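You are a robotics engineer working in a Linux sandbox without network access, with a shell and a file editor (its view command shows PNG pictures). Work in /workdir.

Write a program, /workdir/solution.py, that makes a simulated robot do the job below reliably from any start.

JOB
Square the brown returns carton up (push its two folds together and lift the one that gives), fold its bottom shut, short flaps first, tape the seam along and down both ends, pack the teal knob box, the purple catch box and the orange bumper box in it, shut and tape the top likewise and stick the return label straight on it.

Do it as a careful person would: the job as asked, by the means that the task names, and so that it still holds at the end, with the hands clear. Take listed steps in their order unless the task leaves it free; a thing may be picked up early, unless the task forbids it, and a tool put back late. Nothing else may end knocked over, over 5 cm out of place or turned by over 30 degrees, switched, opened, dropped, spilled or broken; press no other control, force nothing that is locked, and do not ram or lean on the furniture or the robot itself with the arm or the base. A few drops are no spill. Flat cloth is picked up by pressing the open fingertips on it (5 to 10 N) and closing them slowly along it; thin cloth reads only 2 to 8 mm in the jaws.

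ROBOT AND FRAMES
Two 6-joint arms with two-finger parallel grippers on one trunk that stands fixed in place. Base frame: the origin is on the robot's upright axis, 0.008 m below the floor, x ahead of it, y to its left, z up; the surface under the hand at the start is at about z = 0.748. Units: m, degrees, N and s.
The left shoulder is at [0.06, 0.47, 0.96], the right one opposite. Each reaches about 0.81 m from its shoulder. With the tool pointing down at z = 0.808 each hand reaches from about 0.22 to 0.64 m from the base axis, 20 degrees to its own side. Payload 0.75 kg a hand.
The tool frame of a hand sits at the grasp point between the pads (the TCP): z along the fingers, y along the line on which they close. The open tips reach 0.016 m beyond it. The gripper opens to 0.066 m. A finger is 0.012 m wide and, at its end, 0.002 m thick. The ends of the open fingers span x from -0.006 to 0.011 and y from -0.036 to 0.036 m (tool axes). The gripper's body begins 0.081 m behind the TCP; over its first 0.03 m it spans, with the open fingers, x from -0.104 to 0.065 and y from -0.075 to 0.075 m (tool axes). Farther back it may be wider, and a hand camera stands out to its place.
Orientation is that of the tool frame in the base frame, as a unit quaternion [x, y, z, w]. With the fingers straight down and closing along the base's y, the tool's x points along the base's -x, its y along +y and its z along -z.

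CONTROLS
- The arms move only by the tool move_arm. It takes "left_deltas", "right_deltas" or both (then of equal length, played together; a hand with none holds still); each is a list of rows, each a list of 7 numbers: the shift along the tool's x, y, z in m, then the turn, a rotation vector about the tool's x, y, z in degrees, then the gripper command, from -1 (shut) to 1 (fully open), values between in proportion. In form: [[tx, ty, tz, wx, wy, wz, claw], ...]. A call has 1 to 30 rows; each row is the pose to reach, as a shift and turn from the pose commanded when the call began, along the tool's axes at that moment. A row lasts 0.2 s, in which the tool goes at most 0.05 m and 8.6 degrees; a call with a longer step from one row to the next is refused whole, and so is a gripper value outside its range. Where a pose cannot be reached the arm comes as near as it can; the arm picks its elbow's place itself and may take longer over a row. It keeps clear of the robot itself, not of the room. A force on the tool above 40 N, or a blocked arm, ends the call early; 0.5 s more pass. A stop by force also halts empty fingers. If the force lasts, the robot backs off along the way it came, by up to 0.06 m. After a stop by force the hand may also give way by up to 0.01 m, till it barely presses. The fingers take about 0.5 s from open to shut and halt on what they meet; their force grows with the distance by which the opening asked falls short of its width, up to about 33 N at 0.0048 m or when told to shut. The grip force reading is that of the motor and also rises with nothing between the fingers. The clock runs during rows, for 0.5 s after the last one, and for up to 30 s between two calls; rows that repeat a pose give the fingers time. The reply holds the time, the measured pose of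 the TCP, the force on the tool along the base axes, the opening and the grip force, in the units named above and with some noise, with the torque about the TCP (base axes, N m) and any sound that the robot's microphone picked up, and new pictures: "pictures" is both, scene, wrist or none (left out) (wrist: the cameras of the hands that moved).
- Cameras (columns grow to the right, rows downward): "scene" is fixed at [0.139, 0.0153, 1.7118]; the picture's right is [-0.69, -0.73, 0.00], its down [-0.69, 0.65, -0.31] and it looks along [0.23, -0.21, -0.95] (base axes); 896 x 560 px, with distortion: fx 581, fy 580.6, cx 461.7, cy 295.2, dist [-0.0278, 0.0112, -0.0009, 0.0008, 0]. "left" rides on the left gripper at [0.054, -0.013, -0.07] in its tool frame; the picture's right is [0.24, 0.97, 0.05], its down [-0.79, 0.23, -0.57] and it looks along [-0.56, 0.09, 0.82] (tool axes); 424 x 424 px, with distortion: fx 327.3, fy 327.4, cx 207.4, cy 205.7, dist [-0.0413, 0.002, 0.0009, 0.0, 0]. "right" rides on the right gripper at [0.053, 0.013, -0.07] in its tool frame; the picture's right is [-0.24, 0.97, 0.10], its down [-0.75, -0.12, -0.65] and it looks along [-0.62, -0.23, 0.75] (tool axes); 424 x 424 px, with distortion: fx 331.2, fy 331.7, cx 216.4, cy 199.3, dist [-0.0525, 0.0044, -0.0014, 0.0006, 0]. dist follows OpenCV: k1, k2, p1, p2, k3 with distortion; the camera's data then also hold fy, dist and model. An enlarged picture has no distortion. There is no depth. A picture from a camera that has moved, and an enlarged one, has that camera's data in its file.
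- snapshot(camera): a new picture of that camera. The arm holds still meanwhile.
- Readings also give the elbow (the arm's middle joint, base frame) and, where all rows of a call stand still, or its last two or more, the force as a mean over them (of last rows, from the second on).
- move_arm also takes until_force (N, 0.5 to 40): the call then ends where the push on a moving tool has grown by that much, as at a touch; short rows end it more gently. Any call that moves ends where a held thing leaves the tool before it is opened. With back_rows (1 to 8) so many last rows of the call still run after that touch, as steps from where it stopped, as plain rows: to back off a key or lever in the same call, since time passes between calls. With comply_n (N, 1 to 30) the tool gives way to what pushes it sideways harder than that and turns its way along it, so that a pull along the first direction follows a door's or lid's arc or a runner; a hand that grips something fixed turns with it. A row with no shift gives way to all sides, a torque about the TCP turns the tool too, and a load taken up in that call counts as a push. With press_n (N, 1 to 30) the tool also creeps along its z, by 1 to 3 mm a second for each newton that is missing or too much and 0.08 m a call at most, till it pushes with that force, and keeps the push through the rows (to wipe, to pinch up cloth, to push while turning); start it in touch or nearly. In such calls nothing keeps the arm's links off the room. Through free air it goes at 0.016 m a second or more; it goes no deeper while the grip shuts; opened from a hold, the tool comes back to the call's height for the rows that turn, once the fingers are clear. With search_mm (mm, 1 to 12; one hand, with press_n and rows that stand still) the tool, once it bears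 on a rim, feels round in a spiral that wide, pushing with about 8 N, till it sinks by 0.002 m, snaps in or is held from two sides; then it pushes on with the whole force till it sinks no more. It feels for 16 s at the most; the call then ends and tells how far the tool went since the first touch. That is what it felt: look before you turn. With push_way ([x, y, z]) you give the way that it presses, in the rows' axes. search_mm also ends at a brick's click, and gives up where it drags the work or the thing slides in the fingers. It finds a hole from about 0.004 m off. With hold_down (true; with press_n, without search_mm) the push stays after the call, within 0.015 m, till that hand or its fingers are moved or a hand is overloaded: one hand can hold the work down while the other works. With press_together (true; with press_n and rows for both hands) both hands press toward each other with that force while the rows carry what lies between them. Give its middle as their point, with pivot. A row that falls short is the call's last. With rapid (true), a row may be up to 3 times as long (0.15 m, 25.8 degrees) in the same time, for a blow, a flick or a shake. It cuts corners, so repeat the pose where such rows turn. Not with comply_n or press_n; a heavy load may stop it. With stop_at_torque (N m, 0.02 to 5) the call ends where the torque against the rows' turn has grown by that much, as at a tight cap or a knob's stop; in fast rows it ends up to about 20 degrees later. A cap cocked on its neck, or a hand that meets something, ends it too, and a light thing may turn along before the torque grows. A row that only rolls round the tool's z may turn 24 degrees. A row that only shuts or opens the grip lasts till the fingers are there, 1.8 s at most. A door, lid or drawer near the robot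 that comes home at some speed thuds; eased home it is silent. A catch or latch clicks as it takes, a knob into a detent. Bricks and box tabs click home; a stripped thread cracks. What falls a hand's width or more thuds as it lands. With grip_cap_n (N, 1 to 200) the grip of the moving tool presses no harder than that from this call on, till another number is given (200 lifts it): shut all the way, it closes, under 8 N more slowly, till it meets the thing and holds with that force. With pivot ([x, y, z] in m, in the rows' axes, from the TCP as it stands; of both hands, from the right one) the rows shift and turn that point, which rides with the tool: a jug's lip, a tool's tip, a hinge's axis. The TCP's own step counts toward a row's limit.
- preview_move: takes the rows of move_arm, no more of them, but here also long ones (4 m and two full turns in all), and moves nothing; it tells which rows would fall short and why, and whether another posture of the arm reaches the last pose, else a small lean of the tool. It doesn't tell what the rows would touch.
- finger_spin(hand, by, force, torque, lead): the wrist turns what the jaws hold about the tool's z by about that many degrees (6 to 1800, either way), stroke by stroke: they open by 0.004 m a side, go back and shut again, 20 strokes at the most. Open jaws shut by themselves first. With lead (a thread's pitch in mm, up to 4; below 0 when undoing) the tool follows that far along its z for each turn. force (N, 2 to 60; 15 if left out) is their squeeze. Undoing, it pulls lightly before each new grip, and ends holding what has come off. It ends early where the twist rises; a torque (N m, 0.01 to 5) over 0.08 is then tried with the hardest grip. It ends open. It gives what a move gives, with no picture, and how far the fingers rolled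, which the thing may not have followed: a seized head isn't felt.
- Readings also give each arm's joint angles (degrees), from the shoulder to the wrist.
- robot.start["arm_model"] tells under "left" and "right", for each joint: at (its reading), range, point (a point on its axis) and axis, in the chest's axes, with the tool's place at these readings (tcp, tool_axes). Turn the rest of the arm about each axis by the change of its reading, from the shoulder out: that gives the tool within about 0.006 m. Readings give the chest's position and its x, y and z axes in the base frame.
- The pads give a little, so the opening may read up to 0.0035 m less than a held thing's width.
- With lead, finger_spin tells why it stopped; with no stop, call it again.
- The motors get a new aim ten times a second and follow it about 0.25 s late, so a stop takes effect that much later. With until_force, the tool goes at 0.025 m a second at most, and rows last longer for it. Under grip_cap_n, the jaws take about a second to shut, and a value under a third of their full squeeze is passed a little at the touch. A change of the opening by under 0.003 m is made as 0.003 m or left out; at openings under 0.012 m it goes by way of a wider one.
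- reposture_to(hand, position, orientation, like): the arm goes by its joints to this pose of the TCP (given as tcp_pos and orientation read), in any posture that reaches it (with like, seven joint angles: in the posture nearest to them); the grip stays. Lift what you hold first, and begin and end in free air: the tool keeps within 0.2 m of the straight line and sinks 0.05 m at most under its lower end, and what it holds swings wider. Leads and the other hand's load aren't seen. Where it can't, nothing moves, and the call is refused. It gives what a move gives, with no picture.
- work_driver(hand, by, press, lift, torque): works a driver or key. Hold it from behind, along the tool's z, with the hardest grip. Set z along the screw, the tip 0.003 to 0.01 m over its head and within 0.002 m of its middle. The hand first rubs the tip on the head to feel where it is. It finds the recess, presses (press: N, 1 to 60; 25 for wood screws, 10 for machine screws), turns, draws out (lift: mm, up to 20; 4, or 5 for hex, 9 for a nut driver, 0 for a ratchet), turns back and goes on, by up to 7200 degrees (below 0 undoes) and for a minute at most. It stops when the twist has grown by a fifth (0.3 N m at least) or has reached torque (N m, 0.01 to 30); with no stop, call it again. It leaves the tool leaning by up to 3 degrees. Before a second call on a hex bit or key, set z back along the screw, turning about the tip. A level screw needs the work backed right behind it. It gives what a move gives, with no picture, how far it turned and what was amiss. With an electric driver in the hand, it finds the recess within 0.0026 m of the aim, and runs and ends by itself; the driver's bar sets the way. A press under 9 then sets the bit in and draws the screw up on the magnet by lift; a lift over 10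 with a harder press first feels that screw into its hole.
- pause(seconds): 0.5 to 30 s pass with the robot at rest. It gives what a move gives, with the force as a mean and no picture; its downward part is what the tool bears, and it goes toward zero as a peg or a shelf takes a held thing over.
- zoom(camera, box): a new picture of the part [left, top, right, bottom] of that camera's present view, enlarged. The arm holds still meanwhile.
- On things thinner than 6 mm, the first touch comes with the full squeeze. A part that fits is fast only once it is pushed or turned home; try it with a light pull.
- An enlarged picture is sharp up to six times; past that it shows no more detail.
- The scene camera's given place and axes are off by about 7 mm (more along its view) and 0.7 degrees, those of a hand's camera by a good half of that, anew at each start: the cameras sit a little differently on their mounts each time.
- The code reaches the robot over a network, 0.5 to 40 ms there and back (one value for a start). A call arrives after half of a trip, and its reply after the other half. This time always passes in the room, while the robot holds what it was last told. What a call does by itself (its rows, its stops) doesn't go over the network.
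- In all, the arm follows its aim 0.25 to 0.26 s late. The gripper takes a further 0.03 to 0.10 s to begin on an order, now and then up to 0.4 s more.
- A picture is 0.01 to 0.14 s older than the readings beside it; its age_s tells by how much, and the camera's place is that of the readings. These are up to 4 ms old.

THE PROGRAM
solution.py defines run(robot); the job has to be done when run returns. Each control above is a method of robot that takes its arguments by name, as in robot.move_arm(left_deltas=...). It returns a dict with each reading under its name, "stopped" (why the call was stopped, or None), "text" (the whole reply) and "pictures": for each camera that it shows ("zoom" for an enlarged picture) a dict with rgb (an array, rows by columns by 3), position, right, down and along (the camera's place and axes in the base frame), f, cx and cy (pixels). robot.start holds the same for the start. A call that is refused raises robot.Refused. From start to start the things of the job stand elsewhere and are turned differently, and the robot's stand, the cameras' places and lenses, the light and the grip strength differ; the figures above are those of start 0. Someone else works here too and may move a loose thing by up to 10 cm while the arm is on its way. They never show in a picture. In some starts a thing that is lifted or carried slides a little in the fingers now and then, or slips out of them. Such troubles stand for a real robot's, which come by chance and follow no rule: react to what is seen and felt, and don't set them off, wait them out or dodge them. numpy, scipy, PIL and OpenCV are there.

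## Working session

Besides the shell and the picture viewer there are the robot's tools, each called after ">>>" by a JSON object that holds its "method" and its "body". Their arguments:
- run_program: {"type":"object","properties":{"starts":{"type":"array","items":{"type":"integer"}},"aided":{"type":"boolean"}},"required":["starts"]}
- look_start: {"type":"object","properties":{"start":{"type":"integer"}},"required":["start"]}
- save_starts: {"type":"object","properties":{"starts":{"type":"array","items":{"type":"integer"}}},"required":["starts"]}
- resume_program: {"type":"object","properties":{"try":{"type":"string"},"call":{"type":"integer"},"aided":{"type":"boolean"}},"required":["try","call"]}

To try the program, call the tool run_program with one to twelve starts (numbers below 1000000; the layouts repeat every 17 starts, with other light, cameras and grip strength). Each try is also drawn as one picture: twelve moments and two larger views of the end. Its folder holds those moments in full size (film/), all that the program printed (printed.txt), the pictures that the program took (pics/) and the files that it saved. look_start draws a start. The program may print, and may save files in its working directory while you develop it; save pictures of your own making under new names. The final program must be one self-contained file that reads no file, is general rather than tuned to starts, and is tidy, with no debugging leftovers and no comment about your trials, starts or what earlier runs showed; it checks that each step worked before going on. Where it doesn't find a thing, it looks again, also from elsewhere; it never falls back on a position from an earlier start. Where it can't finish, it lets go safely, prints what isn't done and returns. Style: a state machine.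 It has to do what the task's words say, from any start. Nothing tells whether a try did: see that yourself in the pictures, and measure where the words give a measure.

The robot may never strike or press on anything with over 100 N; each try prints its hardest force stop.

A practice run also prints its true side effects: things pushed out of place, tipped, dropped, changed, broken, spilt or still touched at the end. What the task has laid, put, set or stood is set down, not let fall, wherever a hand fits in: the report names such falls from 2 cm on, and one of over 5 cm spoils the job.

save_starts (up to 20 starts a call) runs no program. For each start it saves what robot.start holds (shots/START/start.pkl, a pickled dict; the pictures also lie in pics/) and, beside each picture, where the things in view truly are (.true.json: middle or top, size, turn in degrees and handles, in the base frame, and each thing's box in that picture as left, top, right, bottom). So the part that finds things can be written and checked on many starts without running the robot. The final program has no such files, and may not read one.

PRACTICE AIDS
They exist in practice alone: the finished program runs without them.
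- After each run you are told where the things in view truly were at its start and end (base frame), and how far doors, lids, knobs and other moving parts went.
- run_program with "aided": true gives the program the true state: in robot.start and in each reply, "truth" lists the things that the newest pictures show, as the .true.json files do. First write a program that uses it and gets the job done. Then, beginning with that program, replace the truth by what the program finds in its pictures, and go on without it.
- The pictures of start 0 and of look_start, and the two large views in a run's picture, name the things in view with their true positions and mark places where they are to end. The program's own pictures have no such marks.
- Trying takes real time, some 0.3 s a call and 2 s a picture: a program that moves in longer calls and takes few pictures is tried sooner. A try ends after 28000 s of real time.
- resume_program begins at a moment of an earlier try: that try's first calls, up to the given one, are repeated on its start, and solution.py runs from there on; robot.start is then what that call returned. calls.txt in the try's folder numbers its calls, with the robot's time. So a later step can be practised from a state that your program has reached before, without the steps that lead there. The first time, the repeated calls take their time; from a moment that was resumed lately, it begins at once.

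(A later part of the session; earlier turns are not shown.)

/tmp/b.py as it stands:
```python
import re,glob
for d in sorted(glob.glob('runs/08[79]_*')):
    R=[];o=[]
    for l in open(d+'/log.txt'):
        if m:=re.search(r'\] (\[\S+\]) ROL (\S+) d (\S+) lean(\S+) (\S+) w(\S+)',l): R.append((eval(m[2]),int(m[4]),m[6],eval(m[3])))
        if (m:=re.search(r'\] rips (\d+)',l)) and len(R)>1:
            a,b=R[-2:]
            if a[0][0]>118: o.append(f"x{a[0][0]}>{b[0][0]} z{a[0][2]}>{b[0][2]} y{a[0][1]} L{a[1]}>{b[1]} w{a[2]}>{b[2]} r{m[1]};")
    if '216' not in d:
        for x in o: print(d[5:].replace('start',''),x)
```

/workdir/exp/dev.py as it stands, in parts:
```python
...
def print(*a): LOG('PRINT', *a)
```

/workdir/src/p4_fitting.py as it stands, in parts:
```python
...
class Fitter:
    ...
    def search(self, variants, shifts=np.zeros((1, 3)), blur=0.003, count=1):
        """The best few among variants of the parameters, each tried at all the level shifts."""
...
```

>>> {"method": "run_program", "body": {"starts": [215,220,216,209,211,231,236,234], "aided": true}}

```text
start 215: the program ran to its end; ended at 1566 s after 865 calls; force stops 0; side effects: none; picture: runs/090_start215/film.png
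truly, at the start (base frame, m): brown returns carton middle [0.408, -0.138, 0.744], turned -84.0 degrees; teal knob box middle [0.297, 0.094, 0.76], turned 6.0 degrees; brown returns carton inside top [0.364, -0.143, 0.821], turned -84.0 degrees; purple catch box middle [0.41, 0.083, 0.759], turned -66.0 degrees; orange bumper box middle [0.362, 0.172, 0.757], turned 0.0 degrees; return label middle [0.521, 0.112, 0.817], turned -82.0 degrees; door panel middle [0.331, 0.259, 0.757], turned -4.0 degrees; door panel middle [0.459, 0.253, 0.757], turned 7.0 degrees; label feeder middle [0.547, 0.115, 0.78], turned -82.0 degrees; brown returns carton left bottom flap middle [0.32, -0.112, 0.75], turned to 0.0 degrees (shut 90.0, open 0.0); brown returns carton front bottom flap middle [0.32, -0.148, 0.744], turned to 0.0 degrees (shut 90.0, open 0.0); brown returns carton left wall middle [0.404, -0.103, 0.75], turned to 2.0 degrees (shut 90.0, open 0.0); brown returns carton back bottom flap middle [0.335, -0.297, 0.753], turned to 0.0 degrees (shut 90.0, open 0.0); plain stile middle [0.408, 0.373, 0.752], turned 177.0 degrees; brown returns carton left top flap middle [0.489, -0.095, 0.75], turned to 0.0 degrees (shut 90.0, open 0.0); brown returns carton back wall middle [0.424, -0.287, 0.753], turned to 178.0 degrees (shut 90.0, open 0.0)
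truly, at the end (base frame, m): brown returns carton middle [0.387, -0.09, 0.794], turned -35.0 degrees; return label middle [0.521, 0.112, 0.817], turned -82.0 degrees; plain stile middle [0.408, 0.373, 0.752], turned 177.0 degrees; locking bar middle [0.345, 0.625, 0.751], turned -87.0 degrees; door panel middle [0.331, 0.259, 0.757], turned -4.0 degrees; door panel middle [0.459, 0.253, 0.757], turned 7.0 degrees
truly, parts that move: brown returns carton left bottom flap turns from 90 (shut) to 0 (open) degrees: 0 at the start, 0 to 157.1 on the way, 89.5 at the end; brown returns carton front bottom flap turns from 90 (shut) to 0 (open) degrees: 0 at the start, 0 to 90.6 on the way, 86.7 at the end; brown returns carton left wall turns from 90 (shut) to 0 (open) degrees: 2 at the start, 2 to 135 on the way, 88.7 at the end; brown returns carton back bottom flap turns from 90 (shut) to 0 (open) degrees: 0 at the start, -4.7 to 90.8 on the way, 86.7 at the end; brown returns carton left top flap turns from 90 (shut) to 0 (open) degrees: 0 at the start, 0 to 160.9 on the way, 92.3 at the end; brown returns carton back wall turns from 90 (shut) to 0 (open) degrees: 178 at the start, 45 to 178 on the way, 91.3 at the end; brown returns carton right bottom flap turns from 90 (shut) to 0 (open) degrees: -0 at the start, -0.2 to 164.9 on the way, 89.5 at the end; brown returns carton right wall turns from 90 (shut) to 0 (open) degrees: 2 at the start, 2 to 135 on the way, 88.7 at the end

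start 220: the program ran to its end; ended at 850 s after 470 calls; force stops 0; side effects: none; picture: runs/090_start220/film.png
truly, at the start (base frame, m): brown returns carton middle [0.386, -0.131, 0.734], turned -92.0 degrees; teal knob box middle [0.36, 0.196, 0.751], turned -174.0 degrees; brown returns carton inside top [0.341, -0.129, 0.81], turned -92.0 degrees; purple catch box middle [0.487, 0.065, 0.75], turned -75.0 degrees; orange bumper box middle [0.358, 0.101, 0.748], turned -2.0 degrees; return label middle [0.621, 0.108, 0.807], turned -99.0 degrees; brown returns carton left bottom flap middle [0.302, -0.093, 0.74], turned to 0.0 degrees (shut 90.0, open 0.0); brown returns carton front bottom flap middle [0.297, -0.128, 0.734], turned to 0.0 degrees (shut 90.0, open 0.0); brown returns carton left wall middle [0.387, -0.096, 0.74], turned to 2.0 degrees (shut 90.0, open 0.0); brown returns carton back bottom flap middle [0.293, -0.278, 0.743], turned to 0.0 degrees (shut 90.0, open 0.0); brown returns carton back wall middle [0.381, -0.281, 0.743], turned to 178.0 degrees (shut 90.0, open 0.0); door panel middle [0.386, 0.292, 0.747], turned -2.0 degrees; brown returns carton left top flap middle [0.472, -0.098, 0.74], turned to 0.0 degrees (shut 90.0, open 0.0); brown returns carton front top flap middle [0.475, -0.133, 0.734], turned to 0.0 degrees (shut 90.0, open 0.0); brown returns carton back top flap middle [0.47, -0.283, 0.743], turned to 0.0 degrees (shut 90.0, open 0.0); door panel middle [0.556, 0.287, 0.747], turned -14.0 degrees
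truly, at the end (base frame, m): brown returns carton middle [0.342, -0.235, 0.858], turned -38.0 degrees; teal knob box middle [0.36, 0.196, 0.751], turned -174.0 degrees; brown returns carton inside top [0.389, -0.174, 0.903], turned -38.0 degrees; purple catch box middle [0.502, 0.081, 0.75], turned -45.0 degrees; orange bumper box middle [0.358, 0.101, 0.748], turned -2.0 degrees; return label middle [0.621, 0.108, 0.807], turned -99.0 degrees; locking bar middle [0.374, 0.612, 0.742], turned -87.0 degrees; door panel middle [0.386, 0.292, 0.747], turned -2.0 degrees; red tape gun middle [0.465, -0.459, 0.761], turned -1.0 degrees; brown returns carton front bottom flap middle [0.366, -0.204, 0.909], turned to 90.3 degrees (shut 90.0, open 0.0); plain stile middle [0.5, 0.387, 0.741], turned 178.0 degrees; brown returns carton right bottom flap middle [0.449, -0.22, 0.904], turned to 92.4 degrees (shut 90.0, open 0.0); brown returns carton right wall middle [0.479, -0.244, 0.858], turned to 88.9 degrees (shut 90.0, open 0.0); brown returns carton left bottom flap middle [0.332, -0.13, 0.904], turned to 92.4 degrees (shut 90.0, open 0.0); brown returns carton back bottom flap middle [0.415, -0.145, 0.909], turned to 90.4 degrees (shut 90.0, open 0.0); door panel middle [0.556, 0.287, 0.747], turned -14.0 degrees
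truly, parts that move: brown returns carton left bottom flap turns from 90 (shut) to 0 (open) degrees: 0 at the start, -1.2 to 161.3 on the way, 92.4 at the end; brown returns carton front bottom flap turns from 90 (shut) to 0 (open) degrees: 0 at the start, 0 to 90.5 on the way, 90.3 at the end; brown returns carton left wall turns from 90 (shut) to 0 (open) degrees: 2 at the start, 2 to 135 on the way, 88.9 at the end; brown returns carton back bottom flap turns from 90 (shut) to 0 (open) degrees: 0 at the start, -6.3 to 90.5 on the way, 90.4 at the end; brown returns carton back wall turns from 90 (shut) to 0 (open) degrees: 178 at the start, 45 to 178 on the way, 91.1 at the end; brown returns carton left top flap turns from 90 (shut) to 0 (open) degrees: 0 at the start, -0.1 to 0 on the way, -0.1 at the end; brown returns carton front top flap turns from 90 (shut) to 0 (open) degrees: 0 at the start, -1.7 to 11.3 on the way, 3.6 at the end; brown returns carton back top flap turns from 90 (shut) to 0 (open) degrees: 0 at the start, -4.2 to 11.2 on the way, -1.5 at the end

start 216: the program ran to its end; ended at 1214 s after 623 calls; force stops 0; side effects: none; picture: runs/090_start216/film.png
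truly, at the start (base frame, m): brown returns carton middle [0.362, -0.17, 0.744], turned -81.0 degrees; teal knob box middle [0.317, 0.003, 0.76], turned -27.0 degrees; brown returns carton inside top [0.318, -0.177, 0.82], turned -81.0 degrees; purple catch box middle [0.426, 0.005, 0.759], turned 91.0 degrees; orange bumper box middle [0.33, 0.119, 0.757], turned -157.0 degrees; return label middle [0.581, 0.072, 0.817], turned -84.0 degrees; brown returns carton left wall middle [0.356, -0.135, 0.75], turned to 2.0 degrees (shut 90.0, open 0.0); brown returns carton back wall middle [0.386, -0.318, 0.753], turned to 178.0 degrees (shut 90.0, open 0.0); brown returns carton front bottom flap middle [0.274, -0.184, 0.744], turned to 0.0 degrees (shut 90.0, open 0.0); brown returns carton left bottom flap middle [0.273, -0.149, 0.75], turned to 0.0 degrees (shut 90.0, open 0.0); brown returns carton back bottom flap middle [0.298, -0.332, 0.753], turned to 0.0 degrees (shut 90.0, open 0.0); brown returns carton front top flap middle [0.45, -0.155, 0.744], turned to 0.0 degrees (shut 90.0, open 0.0); brown returns carton left top flap middle [0.44, -0.121, 0.75], turned to 0.0 degrees (shut 90.0, open 0.0); brown returns carton back top flap middle [0.474, -0.303, 0.753], turned to 0.0 degrees (shut 90.0, open 0.0); door panel middle [0.326, 0.207, 0.757], turned 4.0 degrees; door panel middle [0.474, 0.215, 0.757], turned 15.0 degrees
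truly, at the end (base frame, m): brown returns carton middle [0.418, -0.095, 0.794], turned -30.0 degrees; return label middle [0.391, -0.133, 0.847], turned -121.0 degrees; locking bar middle [0.28, 0.501, 0.751], turned -91.0 degrees; plain stile middle [0.429, 0.314, 0.752], turned -176.0 degrees; red tape gun middle [0.463, -0.513, 0.771], turned -7.0 degrees; door panel middle [0.326, 0.207, 0.757], turned 4.0 degrees; door panel middle [0.474, 0.215, 0.757], turned 15.0 degrees
truly, parts that move: brown returns carton left wall turns from 90 (shut) to 0 (open) degrees: 2 at the start, 2 to 135 on the way, 90.5 at the end; brown returns carton back wall turns from 90 (shut) to 0 (open) degrees: 178 at the start, 45 to 178 on the way, 89.5 at the end; brown returns carton front bottom flap turns from 90 (shut) to 0 (open) degrees: 0 at the start, 0 to 90.5 on the way, 90 at the end; brown returns carton left bottom flap turns from 90 (shut) to 0 (open) degrees: 0 at the start, 0 to 156.7 on the way, 89.7 at the end; brown returns carton back bottom flap turns from 90 (shut) to 0 (open) degrees: 0 at the start, -5.1 to 90.6 on the way, 90 at the end; brown returns carton front top flap turns from 90 (shut) to 0 (open) degrees: 0 at the start, -2.1 to 90.8 on the way, 90.5 at the end; brown returns carton left top flap turns from 90 (shut) to 0 (open) degrees: 0 at the start, -0.1 to 164.3 on the way, 93.7 at the end; brown returns carton back top flap turns from 90 (shut) to 0 (open) degrees: 0 at the start, -2.9 to 90.7 on the way, 90.5 at the end

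start 209: the program ran to its end; ended at 1220 s after 708 calls; force stops 5, the hardest at 40 N; side effects: none; picture: runs/090_start209/film.png
truly, at the start (base frame, m): brown returns carton middle [0.453, -0.269, 0.737], turned -94.0 degrees; teal knob box middle [0.331, -0.033, 0.754], turned -3.0 degrees; brown returns carton inside top [0.409, -0.266, 0.814], turned -94.0 degrees; purple catch box middle [0.469, 0.028, 0.753], turned 57.0 degrees; orange bumper box middle [0.331, 0.08, 0.751], turned 60.0 degrees; return label middle [0.586, -0.016, 0.81], turned -82.0 degrees; brown returns carton front bottom flap middle [0.365, -0.263, 0.737], turned to 0.0 degrees (shut 90.0, open 0.0); brown returns carton left bottom flap middle [0.371, -0.228, 0.743], turned to 0.0 degrees (shut 90.0, open 0.0); brown returns carton back bottom flap middle [0.354, -0.412, 0.746], turned to 0.0 degrees (shut 90.0, open 0.0); brown returns carton left wall middle [0.456, -0.234, 0.743], turned to 2.0 degrees (shut 90.0, open 0.0); brown returns carton back wall middle [0.442, -0.419, 0.746], turned to 178.0 degrees (shut 90.0, open 0.0); brown returns carton left top flap middle [0.54, -0.24, 0.743], turned to 0.0 degrees (shut 90.0, open 0.0); brown returns carton front top flap middle [0.542, -0.275, 0.737], turned to 0.0 degrees (shut 90.0, open 0.0); brown returns carton back top flap middle [0.531, -0.425, 0.746], turned to 0.0 degrees (shut 90.0, open 0.0); door panel middle [0.372, 0.175, 0.75], turned -17.0 degrees; red tape gun middle [0.438, -0.622, 0.764], turned 27.0 degrees
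truly, at the end (base frame, m): brown returns carton middle [0.492, -0.05, 0.787], turned -41.0 degrees; teal knob box middle [0.428, -0.08, 0.761], turned -132.0 degrees; purple catch box middle [0.471, -0.119, 0.76], turned 48.0 degrees; orange bumper box middle [0.446, -0.098, 0.795], turned 49.0 degrees; return label middle [0.586, -0.016, 0.81], turned -82.0 degrees; red tape gun middle [0.432, -0.623, 0.764], turned 25.0 degrees; brown returns carton back top flap middle [0.395, -0.161, 0.876], turned to 9.8 degrees (shut 90.0, open 0.0); brown returns carton back wall middle [0.39, -0.165, 0.787], turned to 90.4 degrees (shut 90.0, open 0.0); plain stile middle [0.499, 0.266, 0.744], turned 175.0 degrees; door panel middle [0.372, 0.175, 0.75], turned -17.0 degrees; brown returns carton right top flap middle [0.496, -0.157, 0.84], turned to 81.9 degrees (shut 90.0, open 0.0)
truly, parts that move: brown returns carton front bottom flap turns from 90 (shut) to 0 (open) degrees: 0 at the start, 0 to 90.5 on the way, 90 at the end; brown returns carton left bottom flap turns from 90 (shut) to 0 (open) degrees: 0 at the start, 0 to 157.5 on the way, 89.7 at the end; brown returns carton back bottom flap turns from 90 (shut) to 0 (open) degrees: 0 at the start, -5.8 to 90.5 on the way, 90 at the end; brown returns carton left wall turns from 90 (shut) to 0 (open) degrees: 2 at the start, 2 to 135 on the way, 89.6 at the end; brown returns carton back wall turns from 90 (shut) to 0 (open) degrees: 178 at the start, 45 to 178 on the way, 90.4 at the end; brown returns carton left top flap turns from 90 (shut) to 0 (open) degrees: 0 at the start, -0.1 to 134.1 on the way, 80.4 at the end; brown returns carton front top flap turns from 90 (shut) to 0 (open) degrees: 0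 at the start, -2.3 to 8.5 on the way, 0.2 at the end; brown returns carton back top flap turns from 90 (shut) to 0 (open) degrees: 0 at the start, -2.6 to 23.8 on the way, 9.8 at the end

start 211: the program ran to its end; ended at 1179 s after 685 calls; force stops 0; side effects: none; picture: runs/090_start211/film.png
truly, at the start (base frame, m): brown returns carton middle [0.413, -0.122, 0.738], turned -74.0 degrees; teal knob box middle [0.402, 0.063, 0.754], turned 118.0 degrees; brown returns carton inside top [0.371, -0.135, 0.815], turned -74.0 degrees; purple catch box middle [0.505, 0.095, 0.753], turned -105.0 degrees; orange bumper box middle [0.451, 0.188, 0.751], turned -95.0 degrees; return label middle [0.665, 0.141, 0.812], turned -98.0 degrees; brown returns carton back bottom flap middle [0.371, -0.291, 0.747], turned to 0.0 degrees (shut 90.0, open 0.0); brown returns carton front bottom flap middle [0.328, -0.148, 0.738], turned to 0.0 degrees (shut 90.0, open 0.0); brown returns carton back wall middle [0.456, -0.266, 0.747], turned to 178.0 degrees (shut 90.0, open 0.0); brown returns carton left bottom flap middle [0.322, -0.113, 0.745], turned to 0.0 degrees (shut 90.0, open 0.0); brown returns carton left wall middle [0.403, -0.089, 0.745], turned to 2.0 degrees (shut 90.0, open 0.0); brown returns carton back top flap middle [0.541, -0.241, 0.747], turned to 0.0 degrees (shut 90.0, open 0.0); brown returns carton front top flap middle [0.499, -0.097, 0.738], turned to 0.0 degrees (shut 90.0, open 0.0); brown returns carton left top flap middle [0.485, -0.065, 0.745], turned to 0.0 degrees (shut 90.0, open 0.0); door panel middle [0.425, 0.292, 0.752], turned -2.0 degrees; red tape gun middle [0.49, -0.476, 0.765], turned 43.0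 degrees
truly, at the end (base frame, m): brown returns carton middle [0.369, -0.197, 0.863], turned -40.0 degrees; teal knob box middle [0.387, 0.122, 0.754], turned 118.0 degrees; brown returns carton inside top [0.418, -0.139, 0.907], turned -40.0 degrees; purple catch box middle [0.524, 0.096, 0.753], turned -69.0 degrees; orange bumper box middle [0.451, 0.188, 0.751], turned -95.0 degrees; return label middle [0.665, 0.141, 0.812], turned -98.0 degrees; door panel middle [0.425, 0.292, 0.752], turned -2.0 degrees; locking bar middle [0.416, 0.649, 0.746], turned -85.0 degrees; red tape gun middle [0.493, -0.473, 0.765], turned 44.0 degrees; brown returns carton front bottom flap middle [0.393, -0.168, 0.913], turned to 90.4 degrees (shut 90.0, open 0.0); brown returns carton right bottom flap middle [0.478, -0.187, 0.908], turned to 92.9 degrees (shut 90.0, open 0.0); plain stile middle [0.598, 0.372, 0.746], turned 174.0 degrees; brown returns carton right wall middle [0.506, -0.212, 0.863], turned to 87.9 degrees (shut 90.0, open 0.0)
truly, parts that move: brown returns carton back bottom flap turns from 90 (shut) to 0 (open) degrees: 0 at the start, -7.9 to 90.5 on the way, 90.4 at the end; brown returns carton front bottom flap turns from 90 (shut) to 0 (open) degrees: 0 at the start, -2.3 to 90.6 on the way, 90.4 at the end; brown returns carton back wall turns from 90 (shut) to 0 (open) degrees: 178 at the start, 45 to 178 on the way, 92.1 at the end; brown returns carton left bottom flap turns from 90 (shut) to 0 (open) degrees: 0 at the start, -1.4 to 163.5 on the way, 93.5 at the end; brown returns carton left wall turns from 90 (shut) to 0 (open) degrees: 2 at the start, 2 to 135 on the way, 87.9 at the end; brown returns carton back top flap turns from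 90 (shut) to 0 (open) degrees: 0 at the start, -4 to 1.7 on the way, -0.5 at the end; brown returns carton front top flap turns from 90 (shut) to 0 (open) degrees: 0 at the start, 0 to 11.5 on the way, 4.1 at the end; brown returns carton left top flap turns from 90 (shut) to 0 (open) degrees: 0 at the start, -0.1 to 0 on the way, -0.1 at the end

start 231: the program ran to its end; ended at 1381 s after 704 calls; force stops 0; side effects: none; picture: runs/090_start231/film.png
truly, at the start (base frame, m): teal knob box middle [0.402, 0.041, 0.764], turned 4.0 degrees; brown returns carton inside top [0.488, -0.126, 0.825], turned -105.0 degrees; purple catch box middle [0.544, 0.079, 0.763], turned -52.0 degrees; orange bumper box middle [0.406, 0.161, 0.761], turned -22.0 degrees; return label middle [0.656, 0.113, 0.822], turned -89.0 degrees; door panel middle [0.396, 0.278, 0.762], turned -9.0 degrees; door panel middle [0.546, 0.284, 0.762], turned 4.0 degrees; brown returns carton left bottom flap middle [0.458, -0.081, 0.755], turned to 0.0 degrees (shut 90.0, open 0.0); brown returns carton front bottom flap middle [0.445, -0.114, 0.748], turned to 0.0 degrees (shut 90.0, open 0.0); brown returns carton back bottom flap middle [0.406, -0.259, 0.758], turned to 0.0 degrees (shut 90.0, open 0.0); plain stile middle [0.507, 0.386, 0.757], turned -177.0 degrees; brown returns carton left wall middle [0.54, -0.103, 0.755], turned to 2.0 degrees (shut 90.0, open 0.0); brown returns carton back wall middle [0.492, -0.282, 0.758], turned to 178.0 degrees (shut 90.0, open 0.0); label feeder middle [0.682, 0.113, 0.784], turned -89.0 degrees
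truly, at the end (base frame, m): brown returns carton middle [0.475, -0.096, 0.799], turned -39.0 degrees; return label middle [0.445, -0.13, 0.851], turned -130.0 degrees; locking bar middle [0.367, 0.644, 0.756], turned -91.0 degrees; door panel middle [0.396, 0.278, 0.762], turned -9.0 degrees; plain stile middle [0.507, 0.386, 0.757], turned -177.0 degrees; red tape gun middle [0.551, -0.511, 0.776], turned 3.0 degrees; brown returns carton back wall middle [0.378, -0.216, 0.799], turned to 90.1 degrees (shut 90.0, open 0.0); brown returns carton back top flap middle [0.403, -0.186, 0.849], turned to 90.7 degrees (shut 90.0, open 0.0); door panel middle [0.546, 0.284, 0.762], turned 4.0 degrees
truly, parts that move: brown returns carton left bottom flap turns from 90 (shut) to 0 (open) degrees: 0 at the start, 0 to 160.9 on the way, 89.7 at the end; brown returns carton front bottom flap turns from 90 (shut) to 0 (open) degrees: 0 at the start, -2.4 to 91.2 on the way, 90 at the end; brown returns carton back bottom flap turns from 90 (shut) to 0 (open) degrees: 0 at the start, -5.1 to 91.1 on the way, 90 at the end; brown returns carton left wall turns from 90 (shut) to 0 (open) degrees: 2 at the start, 2 to 135 on the way, 89.9 at the end; brown returns carton back wall turns from 90 (shut) to 0 (open) degrees: 178 at the start, 45 to 178 on the way, 90.1 at the end; brown returns carton back top flap turns from 90 (shut) to 0 (open) degrees: 0 at the start, -2.5 to 90.9 on the way, 90.7 at the end; brown returns carton right bottom flap turns from 90 (shut) to 0 (open) degrees: -0 at the start, -0 to 160.9 on the way, 89.9 at the end; brown returns carton right wall turns from 90 (shut) to 0 (open) degrees: 2 at the start, 2 to 135 on the way, 89.9 at the end

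start 236: the program ran to its end; ended at 1177 s after 675 calls; force stops 0; side effects: none; picture: runs/090_start236/film.png
truly, at the start (base frame, m): brown returns carton middle [0.355, -0.208, 0.735], turned -88.0 degrees; teal knob box middle [0.283, -0.061, 0.752], turned -6.0 degrees; brown returns carton inside top [0.311, -0.21, 0.812], turned -88.0 degrees; purple catch box middle [0.351, 0.067, 0.751], turned 96.0 degrees; orange bumper box middle [0.232, 0.035, 0.749], turned 102.0 degrees; return label middle [0.474, 0.025, 0.808], turned -88.0 degrees; brown returns carton back bottom flap middle [0.27, -0.361, 0.744], turned to 0.0 degrees (shut 90.0, open 0.0); brown returns carton back wall middle [0.359, -0.358, 0.744], turned to 178.0 degrees (shut 90.0, open 0.0); brown returns carton back top flap middle [0.448, -0.356, 0.744], turned to 0.0 degrees (shut 90.0, open 0.0); brown returns carton front bottom flap middle [0.266, -0.211, 0.735], turned to 0.0 degrees (shut 90.0, open 0.0); brown returns carton left bottom flap middle [0.269, -0.176, 0.742], turned to 0.0 degrees (shut 90.0, open 0.0); brown returns carton left wall middle [0.354, -0.173, 0.742], turned to 2.0 degrees (shut 90.0, open 0.0); door panel middle [0.26, 0.189, 0.748], turned 2.0 degrees; brown returns carton front top flap middle [0.444, -0.206, 0.735], turned to 0.0 degrees (shut 90.0, open 0.0); brown returns carton left top flap middle [0.439, -0.171, 0.742], turned to 0.0 degrees (shut 90.0, open 0.0); red tape gun middle [0.386, -0.567, 0.762], turned 34.0 degrees
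truly, at the end (base frame, m): brown returns carton middle [0.321, -0.221, 0.86], turned -26.0 degrees; teal knob box middle [0.511, -0.376, 0.752], turned -95.0 degrees; brown returns carton inside top [0.354, -0.151, 0.904], turned -26.0 degrees; purple catch box middle [0.351, 0.067, 0.751], turned 96.0 degrees; orange bumper box middle [0.232, 0.035, 0.749], turned 102.0 degrees; return label middle [0.474, 0.025, 0.808], turned -89.0 degrees; locking bar middle [0.236, 0.554, 0.743], turned -85.0 degrees; red tape gun middle [0.391, -0.563, 0.762], turned 32.0 degrees; plain stile middle [0.367, 0.292, 0.743], turned -178.0 degrees; door panel middle [0.26, 0.189, 0.748], turned 2.0 degrees; door panel middle [0.4, 0.201, 0.748], turned 2.0 degrees; door leaflet middle [0.639, 0.544, 0.866], turned -88.0 degrees; brown returns carton front bottom flap middle [0.337, -0.186, 0.91], turned to 90.4 degrees (shut 90.0, open 0.0)
truly, parts that move: brown returns carton back bottom flap turns from 90 (shut) to 0 (open) degrees: 0 at the start, -4.2 to 90.5 on the way, 90.4 at the end; brown returns carton back wall turns from 90 (shut) to 0 (open) degrees: 178 at the start, 45 to 178 on the way, 92 at the end; brown returns carton back top flap turns from 90 (shut) to 0 (open) degrees: 0 at the start, -2.6 to 3 on the way, 0.6 at the end; brown returns carton front bottom flap turns from 90 (shut) to 0 (open) degrees: 0 at the start, -2.4 to 90.7 on the way, 90.4 at the end; brown returns carton left bottom flap turns from 90 (shut) to 0 (open) degrees: 0 at the start, 0 to 160.2 on the way, 91.1 at the end; brown returns carton left wall turns from 90 (shut) to 0 (open) degrees: 2 at the start, 2 to 135 on the way, 88 at the end; brown returns carton front top flap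 turns from 90 (shut) to 0 (open) degrees: 0 at the start, -0.7 to 7.7 on the way, 0.6 at the end; brown returns carton left top flap turns from 90 (shut) to 0 (open) degrees: 0 at the start, 0 to 1.3 on the way, 1.1 at the end

start 234: the program ran to its end; ended at 1625 s after 871 calls; force stops 0; side effects: none; picture: runs/090_start234/film.png
truly, at the start (base frame, m): brown returns carton middle [0.429, -0.13, 0.74], turned -95.0 degrees; teal knob box middle [0.383, 0.149, 0.757], turned -165.0 degrees; brown returns carton inside top [0.385, -0.127, 0.816], turned -95.0 degrees; purple catch box middle [0.495, 0.078, 0.756], turned -95.0 degrees; orange bumper box middle [0.374, 0.044, 0.754], turned 146.0 degrees; return label middle [0.609, 0.075, 0.813], turned -86.0 degrees; door panel middle [0.387, 0.247, 0.753], turned 9.0 degrees; brown returns carton left bottom flap middle [0.348, -0.088, 0.746], turned to 0.0 degrees (shut 90.0, open 0.0); brown returns carton front bottom flap middle [0.341, -0.123, 0.74], turned to 0.0 degrees (shut 90.0, open 0.0); door panel middle [0.528, 0.264, 0.753], turned 4.0 degrees; brown returns carton left wall middle [0.432, -0.096, 0.746], turned to 2.0 degrees (shut 90.0, open 0.0); brown returns carton back bottom flap middle [0.328, -0.272, 0.749], turned to 0.0 degrees (shut 90.0, open 0.0); plain stile middle [0.508, 0.356, 0.747], turned 179.0 degrees; label feeder middle [0.635, 0.077, 0.775], turned -86.0 degrees; brown returns carton back wall middle [0.417, -0.28, 0.749], turned to 178.0 degrees (shut 90.0, open 0.0); brown returns carton left top flap middle [0.517, -0.103, 0.746], turned to 0.0 degrees (shut 90.0, open 0.0)
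truly, at the end (base frame, m): brown returns carton middle [0.458, -0.107, 0.79], turned -38.0 degrees; orange bumper box middle [0.427, -0.145, 0.796], turned -128.0 degrees; return label middle [0.609, 0.075, 0.813], turned -86.0 degrees; locking bar middle [0.372, 0.664, 0.747], turned -101.0 degrees; red tape gun middle [0.495, -0.496, 0.767], turned 49.0 degrees; door panel middle [0.387, 0.247, 0.753], turned 9.0 degrees; plain stile middle [0.508, 0.356, 0.747], turned 179.0 degrees; brown returns carton back wall middle [0.364, -0.229, 0.79], turned to 90.1 degrees (shut 90.0, open 0.0); brown returns carton back top flap middle [0.388, -0.199, 0.84], turned to 90.6 degrees (shut 90.0, open 0.0); door panel middle [0.528, 0.264, 0.753], turned 4.0 degrees; brown returns carton right top flap middle [0.47, -0.213, 0.833], turned to 95.3 degrees (shut 90.0, open 0.0)
truly, parts that move: brown returns carton left bottom flap turns from 90 (shut) to 0 (open) degrees: 0 at the start, 0 to 164.5 on the way, 89.7 at the end; brown returns carton front bottom flap turns from 90 (shut) to 0 (open) degrees: 0 at the start, -2.5 to 90.8 on the way, 90 at the end; brown returns carton left wall turns from 90 (shut) to 0 (open) degrees: 2 at the start, 2 to 135 on the way, 89.9 at the end; brown returns carton back bottom flap turns from 90 (shut) to 0 (open) degrees: 0 at the start, -6 to 90.7 on the way, 90 at the end; brown returns carton back wall turns from 90 (shut) to 0 (open) degrees: 178 at the start, 45 to 178 on the way, 90.1 at the end; brown returns carton left top flap turns from 90 (shut) to 0 (open) degrees: 0 at the start, 0 to 156.4 on the way, 94.3 at the end; brown returns carton back top flap turns from 90 (shut) to 0 (open) degrees: 0 at the start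, -6.8 to 90.7 on the way, 90.6 at the end; brown returns carton right wall turns from 90 (shut) to 0 (open) degrees: 2 at the start, 2 to 135 on the way, 89.9 at the end
```

```bash
cd /workdir; ./R 090 | sed "s/check_tape\/check_tape: some tape is missing')/miss/g"; ./TT '090*'; for d in runs/090*; do grep -o " g[0-9]* " $d/log.txt | sort | uniq -c | sort -rn | head -2| tr -d '\n'; echo " $d"; done
```

```text
start209 [242 tape/roll: roller has missed its place on carton')] [263 tape/roll: roller has missed its place on carton')] [574 fold_long/go: move was stopped: stopped in row 6 (right hand): force] [595 fold_long/go: move was stopped: stopped in row 6 (right hand): force] [616 fold_long/go: move was stopped: stopped in row 6 (right hand): force] [654 set_in_place/play_on: a move fell short')] [679 fold_long/go: move was stopped: stopped in row 5 (right hand): force] [700 fold_long/go: move was stopped: stopped in row 6 (right hand): force] END 708 1220 ['taping the top shut', 'return label'] 
start211 [271 tape/roll: roller has missed its place on carton')] [345 miss] [397 tape/roll: roller has missed its place on carton')] [470 miss] [539 miss] [608 miss] [677 miss] END 685 1180 ['taping the bottom shut', 'turning over 
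start215 [245 tape/roll: roller has missed its place on carton')] [278 tape/roll: roller has missed its place on carton')] [299 tape/roll: roller has missed its place on carton')] [333 take_gun/play_on: a move fell short')] [406 miss] [693 fold_long/fold_flap: a flap has sprung back')] [766 tape/roll: roller has missed its place on carton')] [790 tape/roll: roller has missed its place on carton')] [811 tape/roll: roller has missed its place on carton')] [832 tape/roll: roller has missed its place on carton')] [853 tape/roll: roller has missed its place on carton')] END 865 1566 ['taping the top shut', 'return label'] 
start216 [34 make_room/check_hold: teal knob box is not in fingers')] END 623 1214 [] (-0.000 0.008 -1.233 0 0 0) 0.765
start220 [155 crease_short/crease_flap: a short flap has sprung back')] [332 miss] [374 tape/roll: roller has missed its place on carton')] [395 tape/roll: roller has missed its place on carton')] [416 tape/roll: roller has missed its place on carton')] [437 tape/roll: roller has missed its place on carton')] [458 tape/roll: roller has missed its place on carton')] END 470 850 ['taping the bottom shut', 'turning over 
start231 [546 tape/roll: roller has missed its place on carton')] [567 tape/roll: roller has missed its place on carton')] END 704 1381 [] (0.001 0.007 -0.637 0 0 0) 0.707
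start234 [241 tape/roll: roller has missed its place on carton')] [262 tape/roll: roller has missed its place on carton')] [283 tape/roll: roller has missed its place on carton')] [441 pack/go: move was stopped: stopped in row 5 (left hand): held t] [538 pack/go: move was stopped: stopped in row 5 (left hand): held t] [614 crease_short/crease_flap: a short flap has sprung back')] [761 tape/roll: roller has missed its place on carton')] [783 tape/roll: roller has missed its place on carton')] [817 tape/roll: roller has missed its place on carton')] [838 tape/roll: roller has missed its place on carton')] [859 tape/roll: roller has missed its place on carton')] END 871 1624 ['taping the top shut', 'return label'] 
start236 [65 open_up/pop_open: a finger has slipped over its fold')] [297 tape/tape_seam: tape has not taken')] [372 miss] [440 miss] [513 miss] [594 miss] [667 miss] END 675 1177 ['taping the bottom shut', 'turning over 

090_209@218 FW -49>2,0 w23.0 r4; 
090_209@252 
090_209@273 s 
090_209@302 fs 96>27,-3 r5; ns 27>-104,-4 r7; NW -25>-68,-20 w22.4 r1; NW -25>-72,-39 w22.4 r0; s bare[]
090_211@234 FW -53>-6,-7 w22.9 r1; s s FW -52>-7,-6 w23.3 r1; 
090_211@281 fs 114>50,3 r4; ns 42>-94,13 r10; ns -60>-40,13 r4; s bare[0033] 
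090_211@364 FW -58>-14,-6 w24.1 r0; FW -65>-22,-11 w25.2 r0; 
090_211@407 fs 109>46,6 r4; ns 42>-92,0 r8; s NW -27>-71,-9 w21.5 r2; bare[00] 
090_211@489 FW -61>-16,0 w25.1 r0; FW -62>-19,-3 w24.8 r0; bare[00] 
090_211@558 FW -61>-16,4 w25.2 r1; s FW -63>-18,-4 w25.0 r0; bare[0] 
090_211@627 FW -60>-16,2 w25.1 r0; FW -63>-18,-2 w25.0 r0; bare[0]
090_215@208 FW -56>-11,8 w23.5 r0; FW -64>-18,12 w24.0 r0; 
090_215@255 fs 111>52,-3 r2; s 
090_215@288 
090_215@309 
090_215@355 ns 48>-91,5 r8; s NW -15>-58,-9 w21.6 r3; bare[1] 
090_215@426 fs 86>19,-6 r4; s bare[] 
090_215@747 s FW -59>-14,2 w23.0 r2; 
090_215@776 
090_215@800 
090_215@821 
090_215@842 s
090_216@218 FW -51>-3,-1 w22.9 r3; fs 97>30,-6 r5; ns 27>-127,-5 r7; s NW -18>-61,-12 w22.4 r3; bare[] 
090_216@523 s s FW -53>-9,1 w23.1 r4; FW 4>12,8 w21.8 r2; ns 44>-94,2 r9; s s NW -19>-60,-12 w21.6 r4; bare[]
090_220@236 FW -53>-7,3 w23.8 r3; fs 111>43,-4 r4; s ns 19>-132,-18 r1; s ns 36>-98,-17 r0; s NW -28>-74,-29 w22.7 r1; NW -26>-70,-31 w23.4 r0; bare[1222223] 
090_220@351 fs 100>32,3 r5; 
090_220@384 
090_220@405 
090_220@426 
090_220@447 s
090_231@214 FW -55>-9,4 w23.0 r3; fs 104>38,8 r4; ns 32>-101,10 r8; s NW -17>-56,-2 w21.8 r3; bare[] 
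090_231@528 s FW -61>-16,1 w23.0 r3; s 
090_231@556 s 
090_231@577 
090_231@606 fs 91>22,-2 r4; ns 36>-98,-2 r7; s s NW -26>-69,-4 w22.1 r3; bare[]
090_234@218 FW -57>-11,2 w23.0 r3; 
090_234@251 
090_234@272 
090_234@293 s 
090_234@322 fs 89>24,-4 r4; ns 30>-101,-1 r7; s NW -28>-73,-2 w22.2 r2; bare[] 
090_234@713 s s FW -52>-6,-2 w23.0 r7; fs 108>42,-4 r2; s ns 36>-99,-10 r2; 
090_234@771 
090_234@793 s ns 28>-98,-9 r1; 
090_234@827 
090_234@848 s
090_236@250 FW -50>-5,-7 w23.1 r1; FW -54>-8,-2 w23.4 r0; s fs 108>40,-7 r0; fs 109>43,-8 r0; 
090_236@307 fs 109>50,4 r4; ns 40>-97,8 r10; s NW -28>-67,-3 w21.9 r2; bare[00] 
090_236@391 FW -59>-14,0 w24.3 r1; s FW -68>-22,-6 w25.2 r0; bare[0] 
090_236@459 FW -66>-20,-4 w24.9 r0; FW -66>-21,-4 w25.2 r0; bare[0] 
090_236@532 FW -67>-22,-1 w25.2 r0; FW -71>-27,-9 w24.9 r0; bare[0] 
090_236@613 FW -67>-22,-1 w25.2 r0; FW -67>-18,-3 w24.9 r0; bare[0]      6  g33       4  g32  runs/090_start209
     20  g33       7  g32  runs/090_start211
     11  g22       2  g23  runs/090_start215
     10  g33       5  g32  runs/090_start216
      9  g24       3  g23  runs/090_start220
     15  g32       1  g31  runs/090_start231
     11  g33       4  g32  runs/090_start234
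     24  g33       4  g32  runs/090_start236
```

```bash
cd /workdir && sed -i "s/08\[79\]_/090_/; s/if '216' not in d/if 1/; s/L{a\[1\]}>{b\[1\]}/d{a[3][0]} L{a[1]}>{b[1]}/" /tmp/b.py && python3 /tmp/b.py | cut -c5-; W=150 ./F 209 222 243 | cut -c1-150;  W=150 ./F 231 540 547 | cut -c1-150
```

```text
209 x129>123 z-49>2 y0 d32 L4>5 w23.0>23.0 r4;
211 x127>128 z-53>-6 y-3 d32 L4>8 w22.9>23.1 r1;
211 x127>125 z-52>-7 y-1 d39 L5>8 w23.3>23.7 r1;
211 x128>130 z-58>-14 y-2 d46 L5>7 w24.1>24.2 r0;
211 x129>129 z-65>-22 y-6 d56 L6>7 w25.2>25.2 r0;
211 x127>130 z-61>-16 y1 d52 L5>8 w25.1>25.1 r0;
211 x128>128 z-62>-19 y-6 d53 L6>8 w24.8>25.0 r0;
211 x128>128 z-61>-16 y6 d54 L6>7 w25.2>25.2 r1;
211 x129>129 z-63>-18 y-5 d55 L6>8 w25.0>25.0 r0;
211 x129>128 z-60>-16 y1 d54 L6>7 w25.1>25.1 r0;
211 x127>129 z-63>-18 y-3 d54 L6>8 w25.0>25.1 r0;
215 x126>128 z-56>-11 y8 d34 L3>5 w23.5>23.5 r0;
215 x127>127 z-64>-18 y14 d37 L0>1 w24.0>23.2 r0;
215 x129>128 z-59>-14 y4 d41 L3>5 w23.0>23.0 r2;
216 x123>125 z-51>-3 y-1 d19 L2>5 w22.9>23.1 r3;
216 x126>126 z-53>-9 y6 d32 L4>6 w23.1>23.1 r4;
216 x122>60 z4>12 y1 d17 L14>17 w21.8>22.4 r2;
220 x128>128 z-53>-7 y5 d36 L5>7 w23.8>23.8 r3;
231 x123>124 z-55>-9 y3 d24 L3>5 w23.0>23.0 r3;
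231 x127>125 z-61>-16 y6 d30 L4>5 w23.0>22.8 r3;
234 x127>126 z-57>-11 y1 d33 L5>8 w23.0>23.0 r3;
234 x127>127 z-52>-6 y3 d29 L4>8 w23.0>23.2 r7;
236 x129>127 z-50>-5 y-1 d34 L5>8 w23.1>23.1 r1;
236 x127>129 z-54>-8 y2 d38 L5>8 w23.4>23.7 r0;
236 x127>129 z-59>-14 y4 d45 L5>8 w24.3>24.3 r1;
236 x129>128 z-68>-22 y-4 d59 L6>7 w25.2>25.2 r0;
236 x128>128 z-66>-20 y1 d65 L2>2 w24.9>24.0 r0;
236 x126>129 z-66>-21 y-4 d56 L6>8 w25.2>25.2 r0;
236 x129>130 z-67>-22 y4 d55 L2>3 w25.2>24.6 r0;
236 x130>129 z-71>-27 y-2 d56 L2>4 w24.9>24.3 r0;
236 x128>128 z-67>-22 y6 d57 L3>3 w25.2>24.3 r0;
236 x128>127 z-67>-18 y0 d59 L7>8 w24.9>25.2 r0;
223 carton (.369 -.158 -35 .738 90 96 50 89 47) .232 | BB=47 FB=46 LB=90 LW=90 RB=93 [.325 -.224 .862] y-36
223 gun (-.000 1.925 .341) .468 -.00589
226 carton (.369 -.160 -35 .738 88 96 93 88 94) .318 | BB=90 FB=90 LB=90 LW=90 RB=93 [.324 -.224 .862] y-36
228  'rip'}
229   bear (.001 .002 .006)
230   bear (-.000 -.000 .009)
231   bear (.000 .000 .009)
232   bear (.001 .001 .012)
233 T [-3,2,-2] [-3,0,8] ROL [129,0,-49] d [32,5,4] lean4 t91 w23 g32 | BB=90 FB=90 LB=90 LW=90 RB=93 [.323 -.223 .862] y-36
234  'rip rip rip'}
235 T [-3,2,-2] [-8,5,10] ROL [123,0,2] d [39,5,5] lean5 t91 w23 g33 | BB=90 FB=90 LB=90 LW=90 RB=93 [.316 -.218 .862] y-36
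236 rips 4
239   bear (-.007 -.009 0)
240   bear (-.002 -.014 0)
241   bear (-.001 -.018 0)
242   bear (-.000 -.023 0)
242 FAIL roll<tape_seam<tape ('the roller has missed its place on the carton')
243 T | BB=90 FB=90 LB=90 LW=90 RB=93 [.316 -.218 .862] y-36
243 == RECOVER

540  'snap rip rip'}
541 T [-5,0,2] [-8,9,-2] ROL [125,1,-16] d [28,14,-9] lean5 t92 w22.8 g32 | BB=90 BT=91 FB=90 FT=90 LB=90 LT=96 LW=90 RT=96 [.485 -.087 .799] y
542 rips 3
545  'rip'}
545   bear (-.013 -.016 0)
546   bear (-.007 -.029 0)
546 FAIL roll<tape_seam<tape ('the roller has missed its place on the carton')
547 T | BB=90 BT=91 FB=90 FT=91 LB=90 LT=96 LW=90 RT=96 [.485 -.087 .799] y-38
547 == RECOVER
```

```bash
cd /workdir && cat > /tmp/b.py <<'E'
import re,glob
D=[]
for d in sorted(glob.glob('runs/08[079]_*')+glob.glob('runs/090_*')):
    R=[]
    for l in open(d+'/log.txt'):
        if m:=re.search(r'ROL (\S+) d (\S+) lean(\S+) t(\d+) w(\S+)',l): R.append((eval(m[1]),int(m[3]),int(m[4])))
        if (m:=re.search(r'\] rips (\d+)',l)) and len(R)>1:
            a,b=R[-2:]; R=[]
            if abs(a[0][0])<=118 and abs(a[0][1])<30: D.append(((a[0][1]+b[0][1])/2,(a[2]+b[2])/2,int(m[1])/(4 if a[1]<25 else 7),f"{'f' if a[1]<25 else 'n'} y{a[0][1]}>{b[0][1]} t{a[2]}>{b[2]} r{m[1]}"))
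print('BAD',[x[3] for x in sorted(D) if x[2]<0.75])
print('GOOD',[(round(x[0]),round(x[1])) for x in sorted(D) if x[2]>=0.75])
E
python3 /tmp/b.py
```

```text
BAD ['n y-21>-18 t86>90 r1', 'n y-17>-16 t88>88 r0', 'n y-16>-17 t89>89 r0', 'n y-17>-14 t87>88 r0', 'n y-16>-14 t90>85 r1', 'f y-8>-8 t88>88 r0', 'f y-9>-7 t88>88 r0', 'n y-5>-9 t83>82 r1', 'n y-1>-10 t84>81 r2', 'f y-2>-4 t88>88 r2', 'f y6>-3 t95>90 r2', 'n y5>1 t92>92 r2', 'f y3>5 t86>85 r2', 'f y4>4 t86>86 r0', 'n y7>3 t90>91 r1', 'n y13>13 t88>78 r4']
GOOD [(-10, 92), (-9, 90), (-8, 90), (-8, 91), (-7, 92), (-6, 90), (-6, 92), (-6, 94), (-6, 96), (-5, 96), (-5, 96), (-4, 90), (-4, 91), (-4, 90), (-3, 90), (-2, 89), (-2, 90), (-2, 90), (-2, 90), (-2, 92), (-2, 92), (-2, 92), (-2, 92), (-2, 90), (-2, 92), (-2, 78), (-2, 88), (-2, 91), (-1, 90), (-1, 90), (-1, 90), (-1, 91), (-1, 91), (0, 90), (0, 91), (0, 92), (0, 90), (0, 90), (0, 90), (0, 82), (0, 90), (1, 88), (1, 90), (1, 90), (1, 92), (2, 90), (2, 90), (2, 90), (2, 88), (2, 90), (2, 91), (2, 91), (3, 90), (3, 91), (3, 91), (4, 90), (4, 84), (4, 90), (4, 91), (4, 91), (5, 90), (5, 91), (6, 88), (6, 91), (6, 90), (7, 86), (8, 88), (10, 85), (10, 94), (11, 96), (12, 88), (12, 84), (15, 86)]
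```

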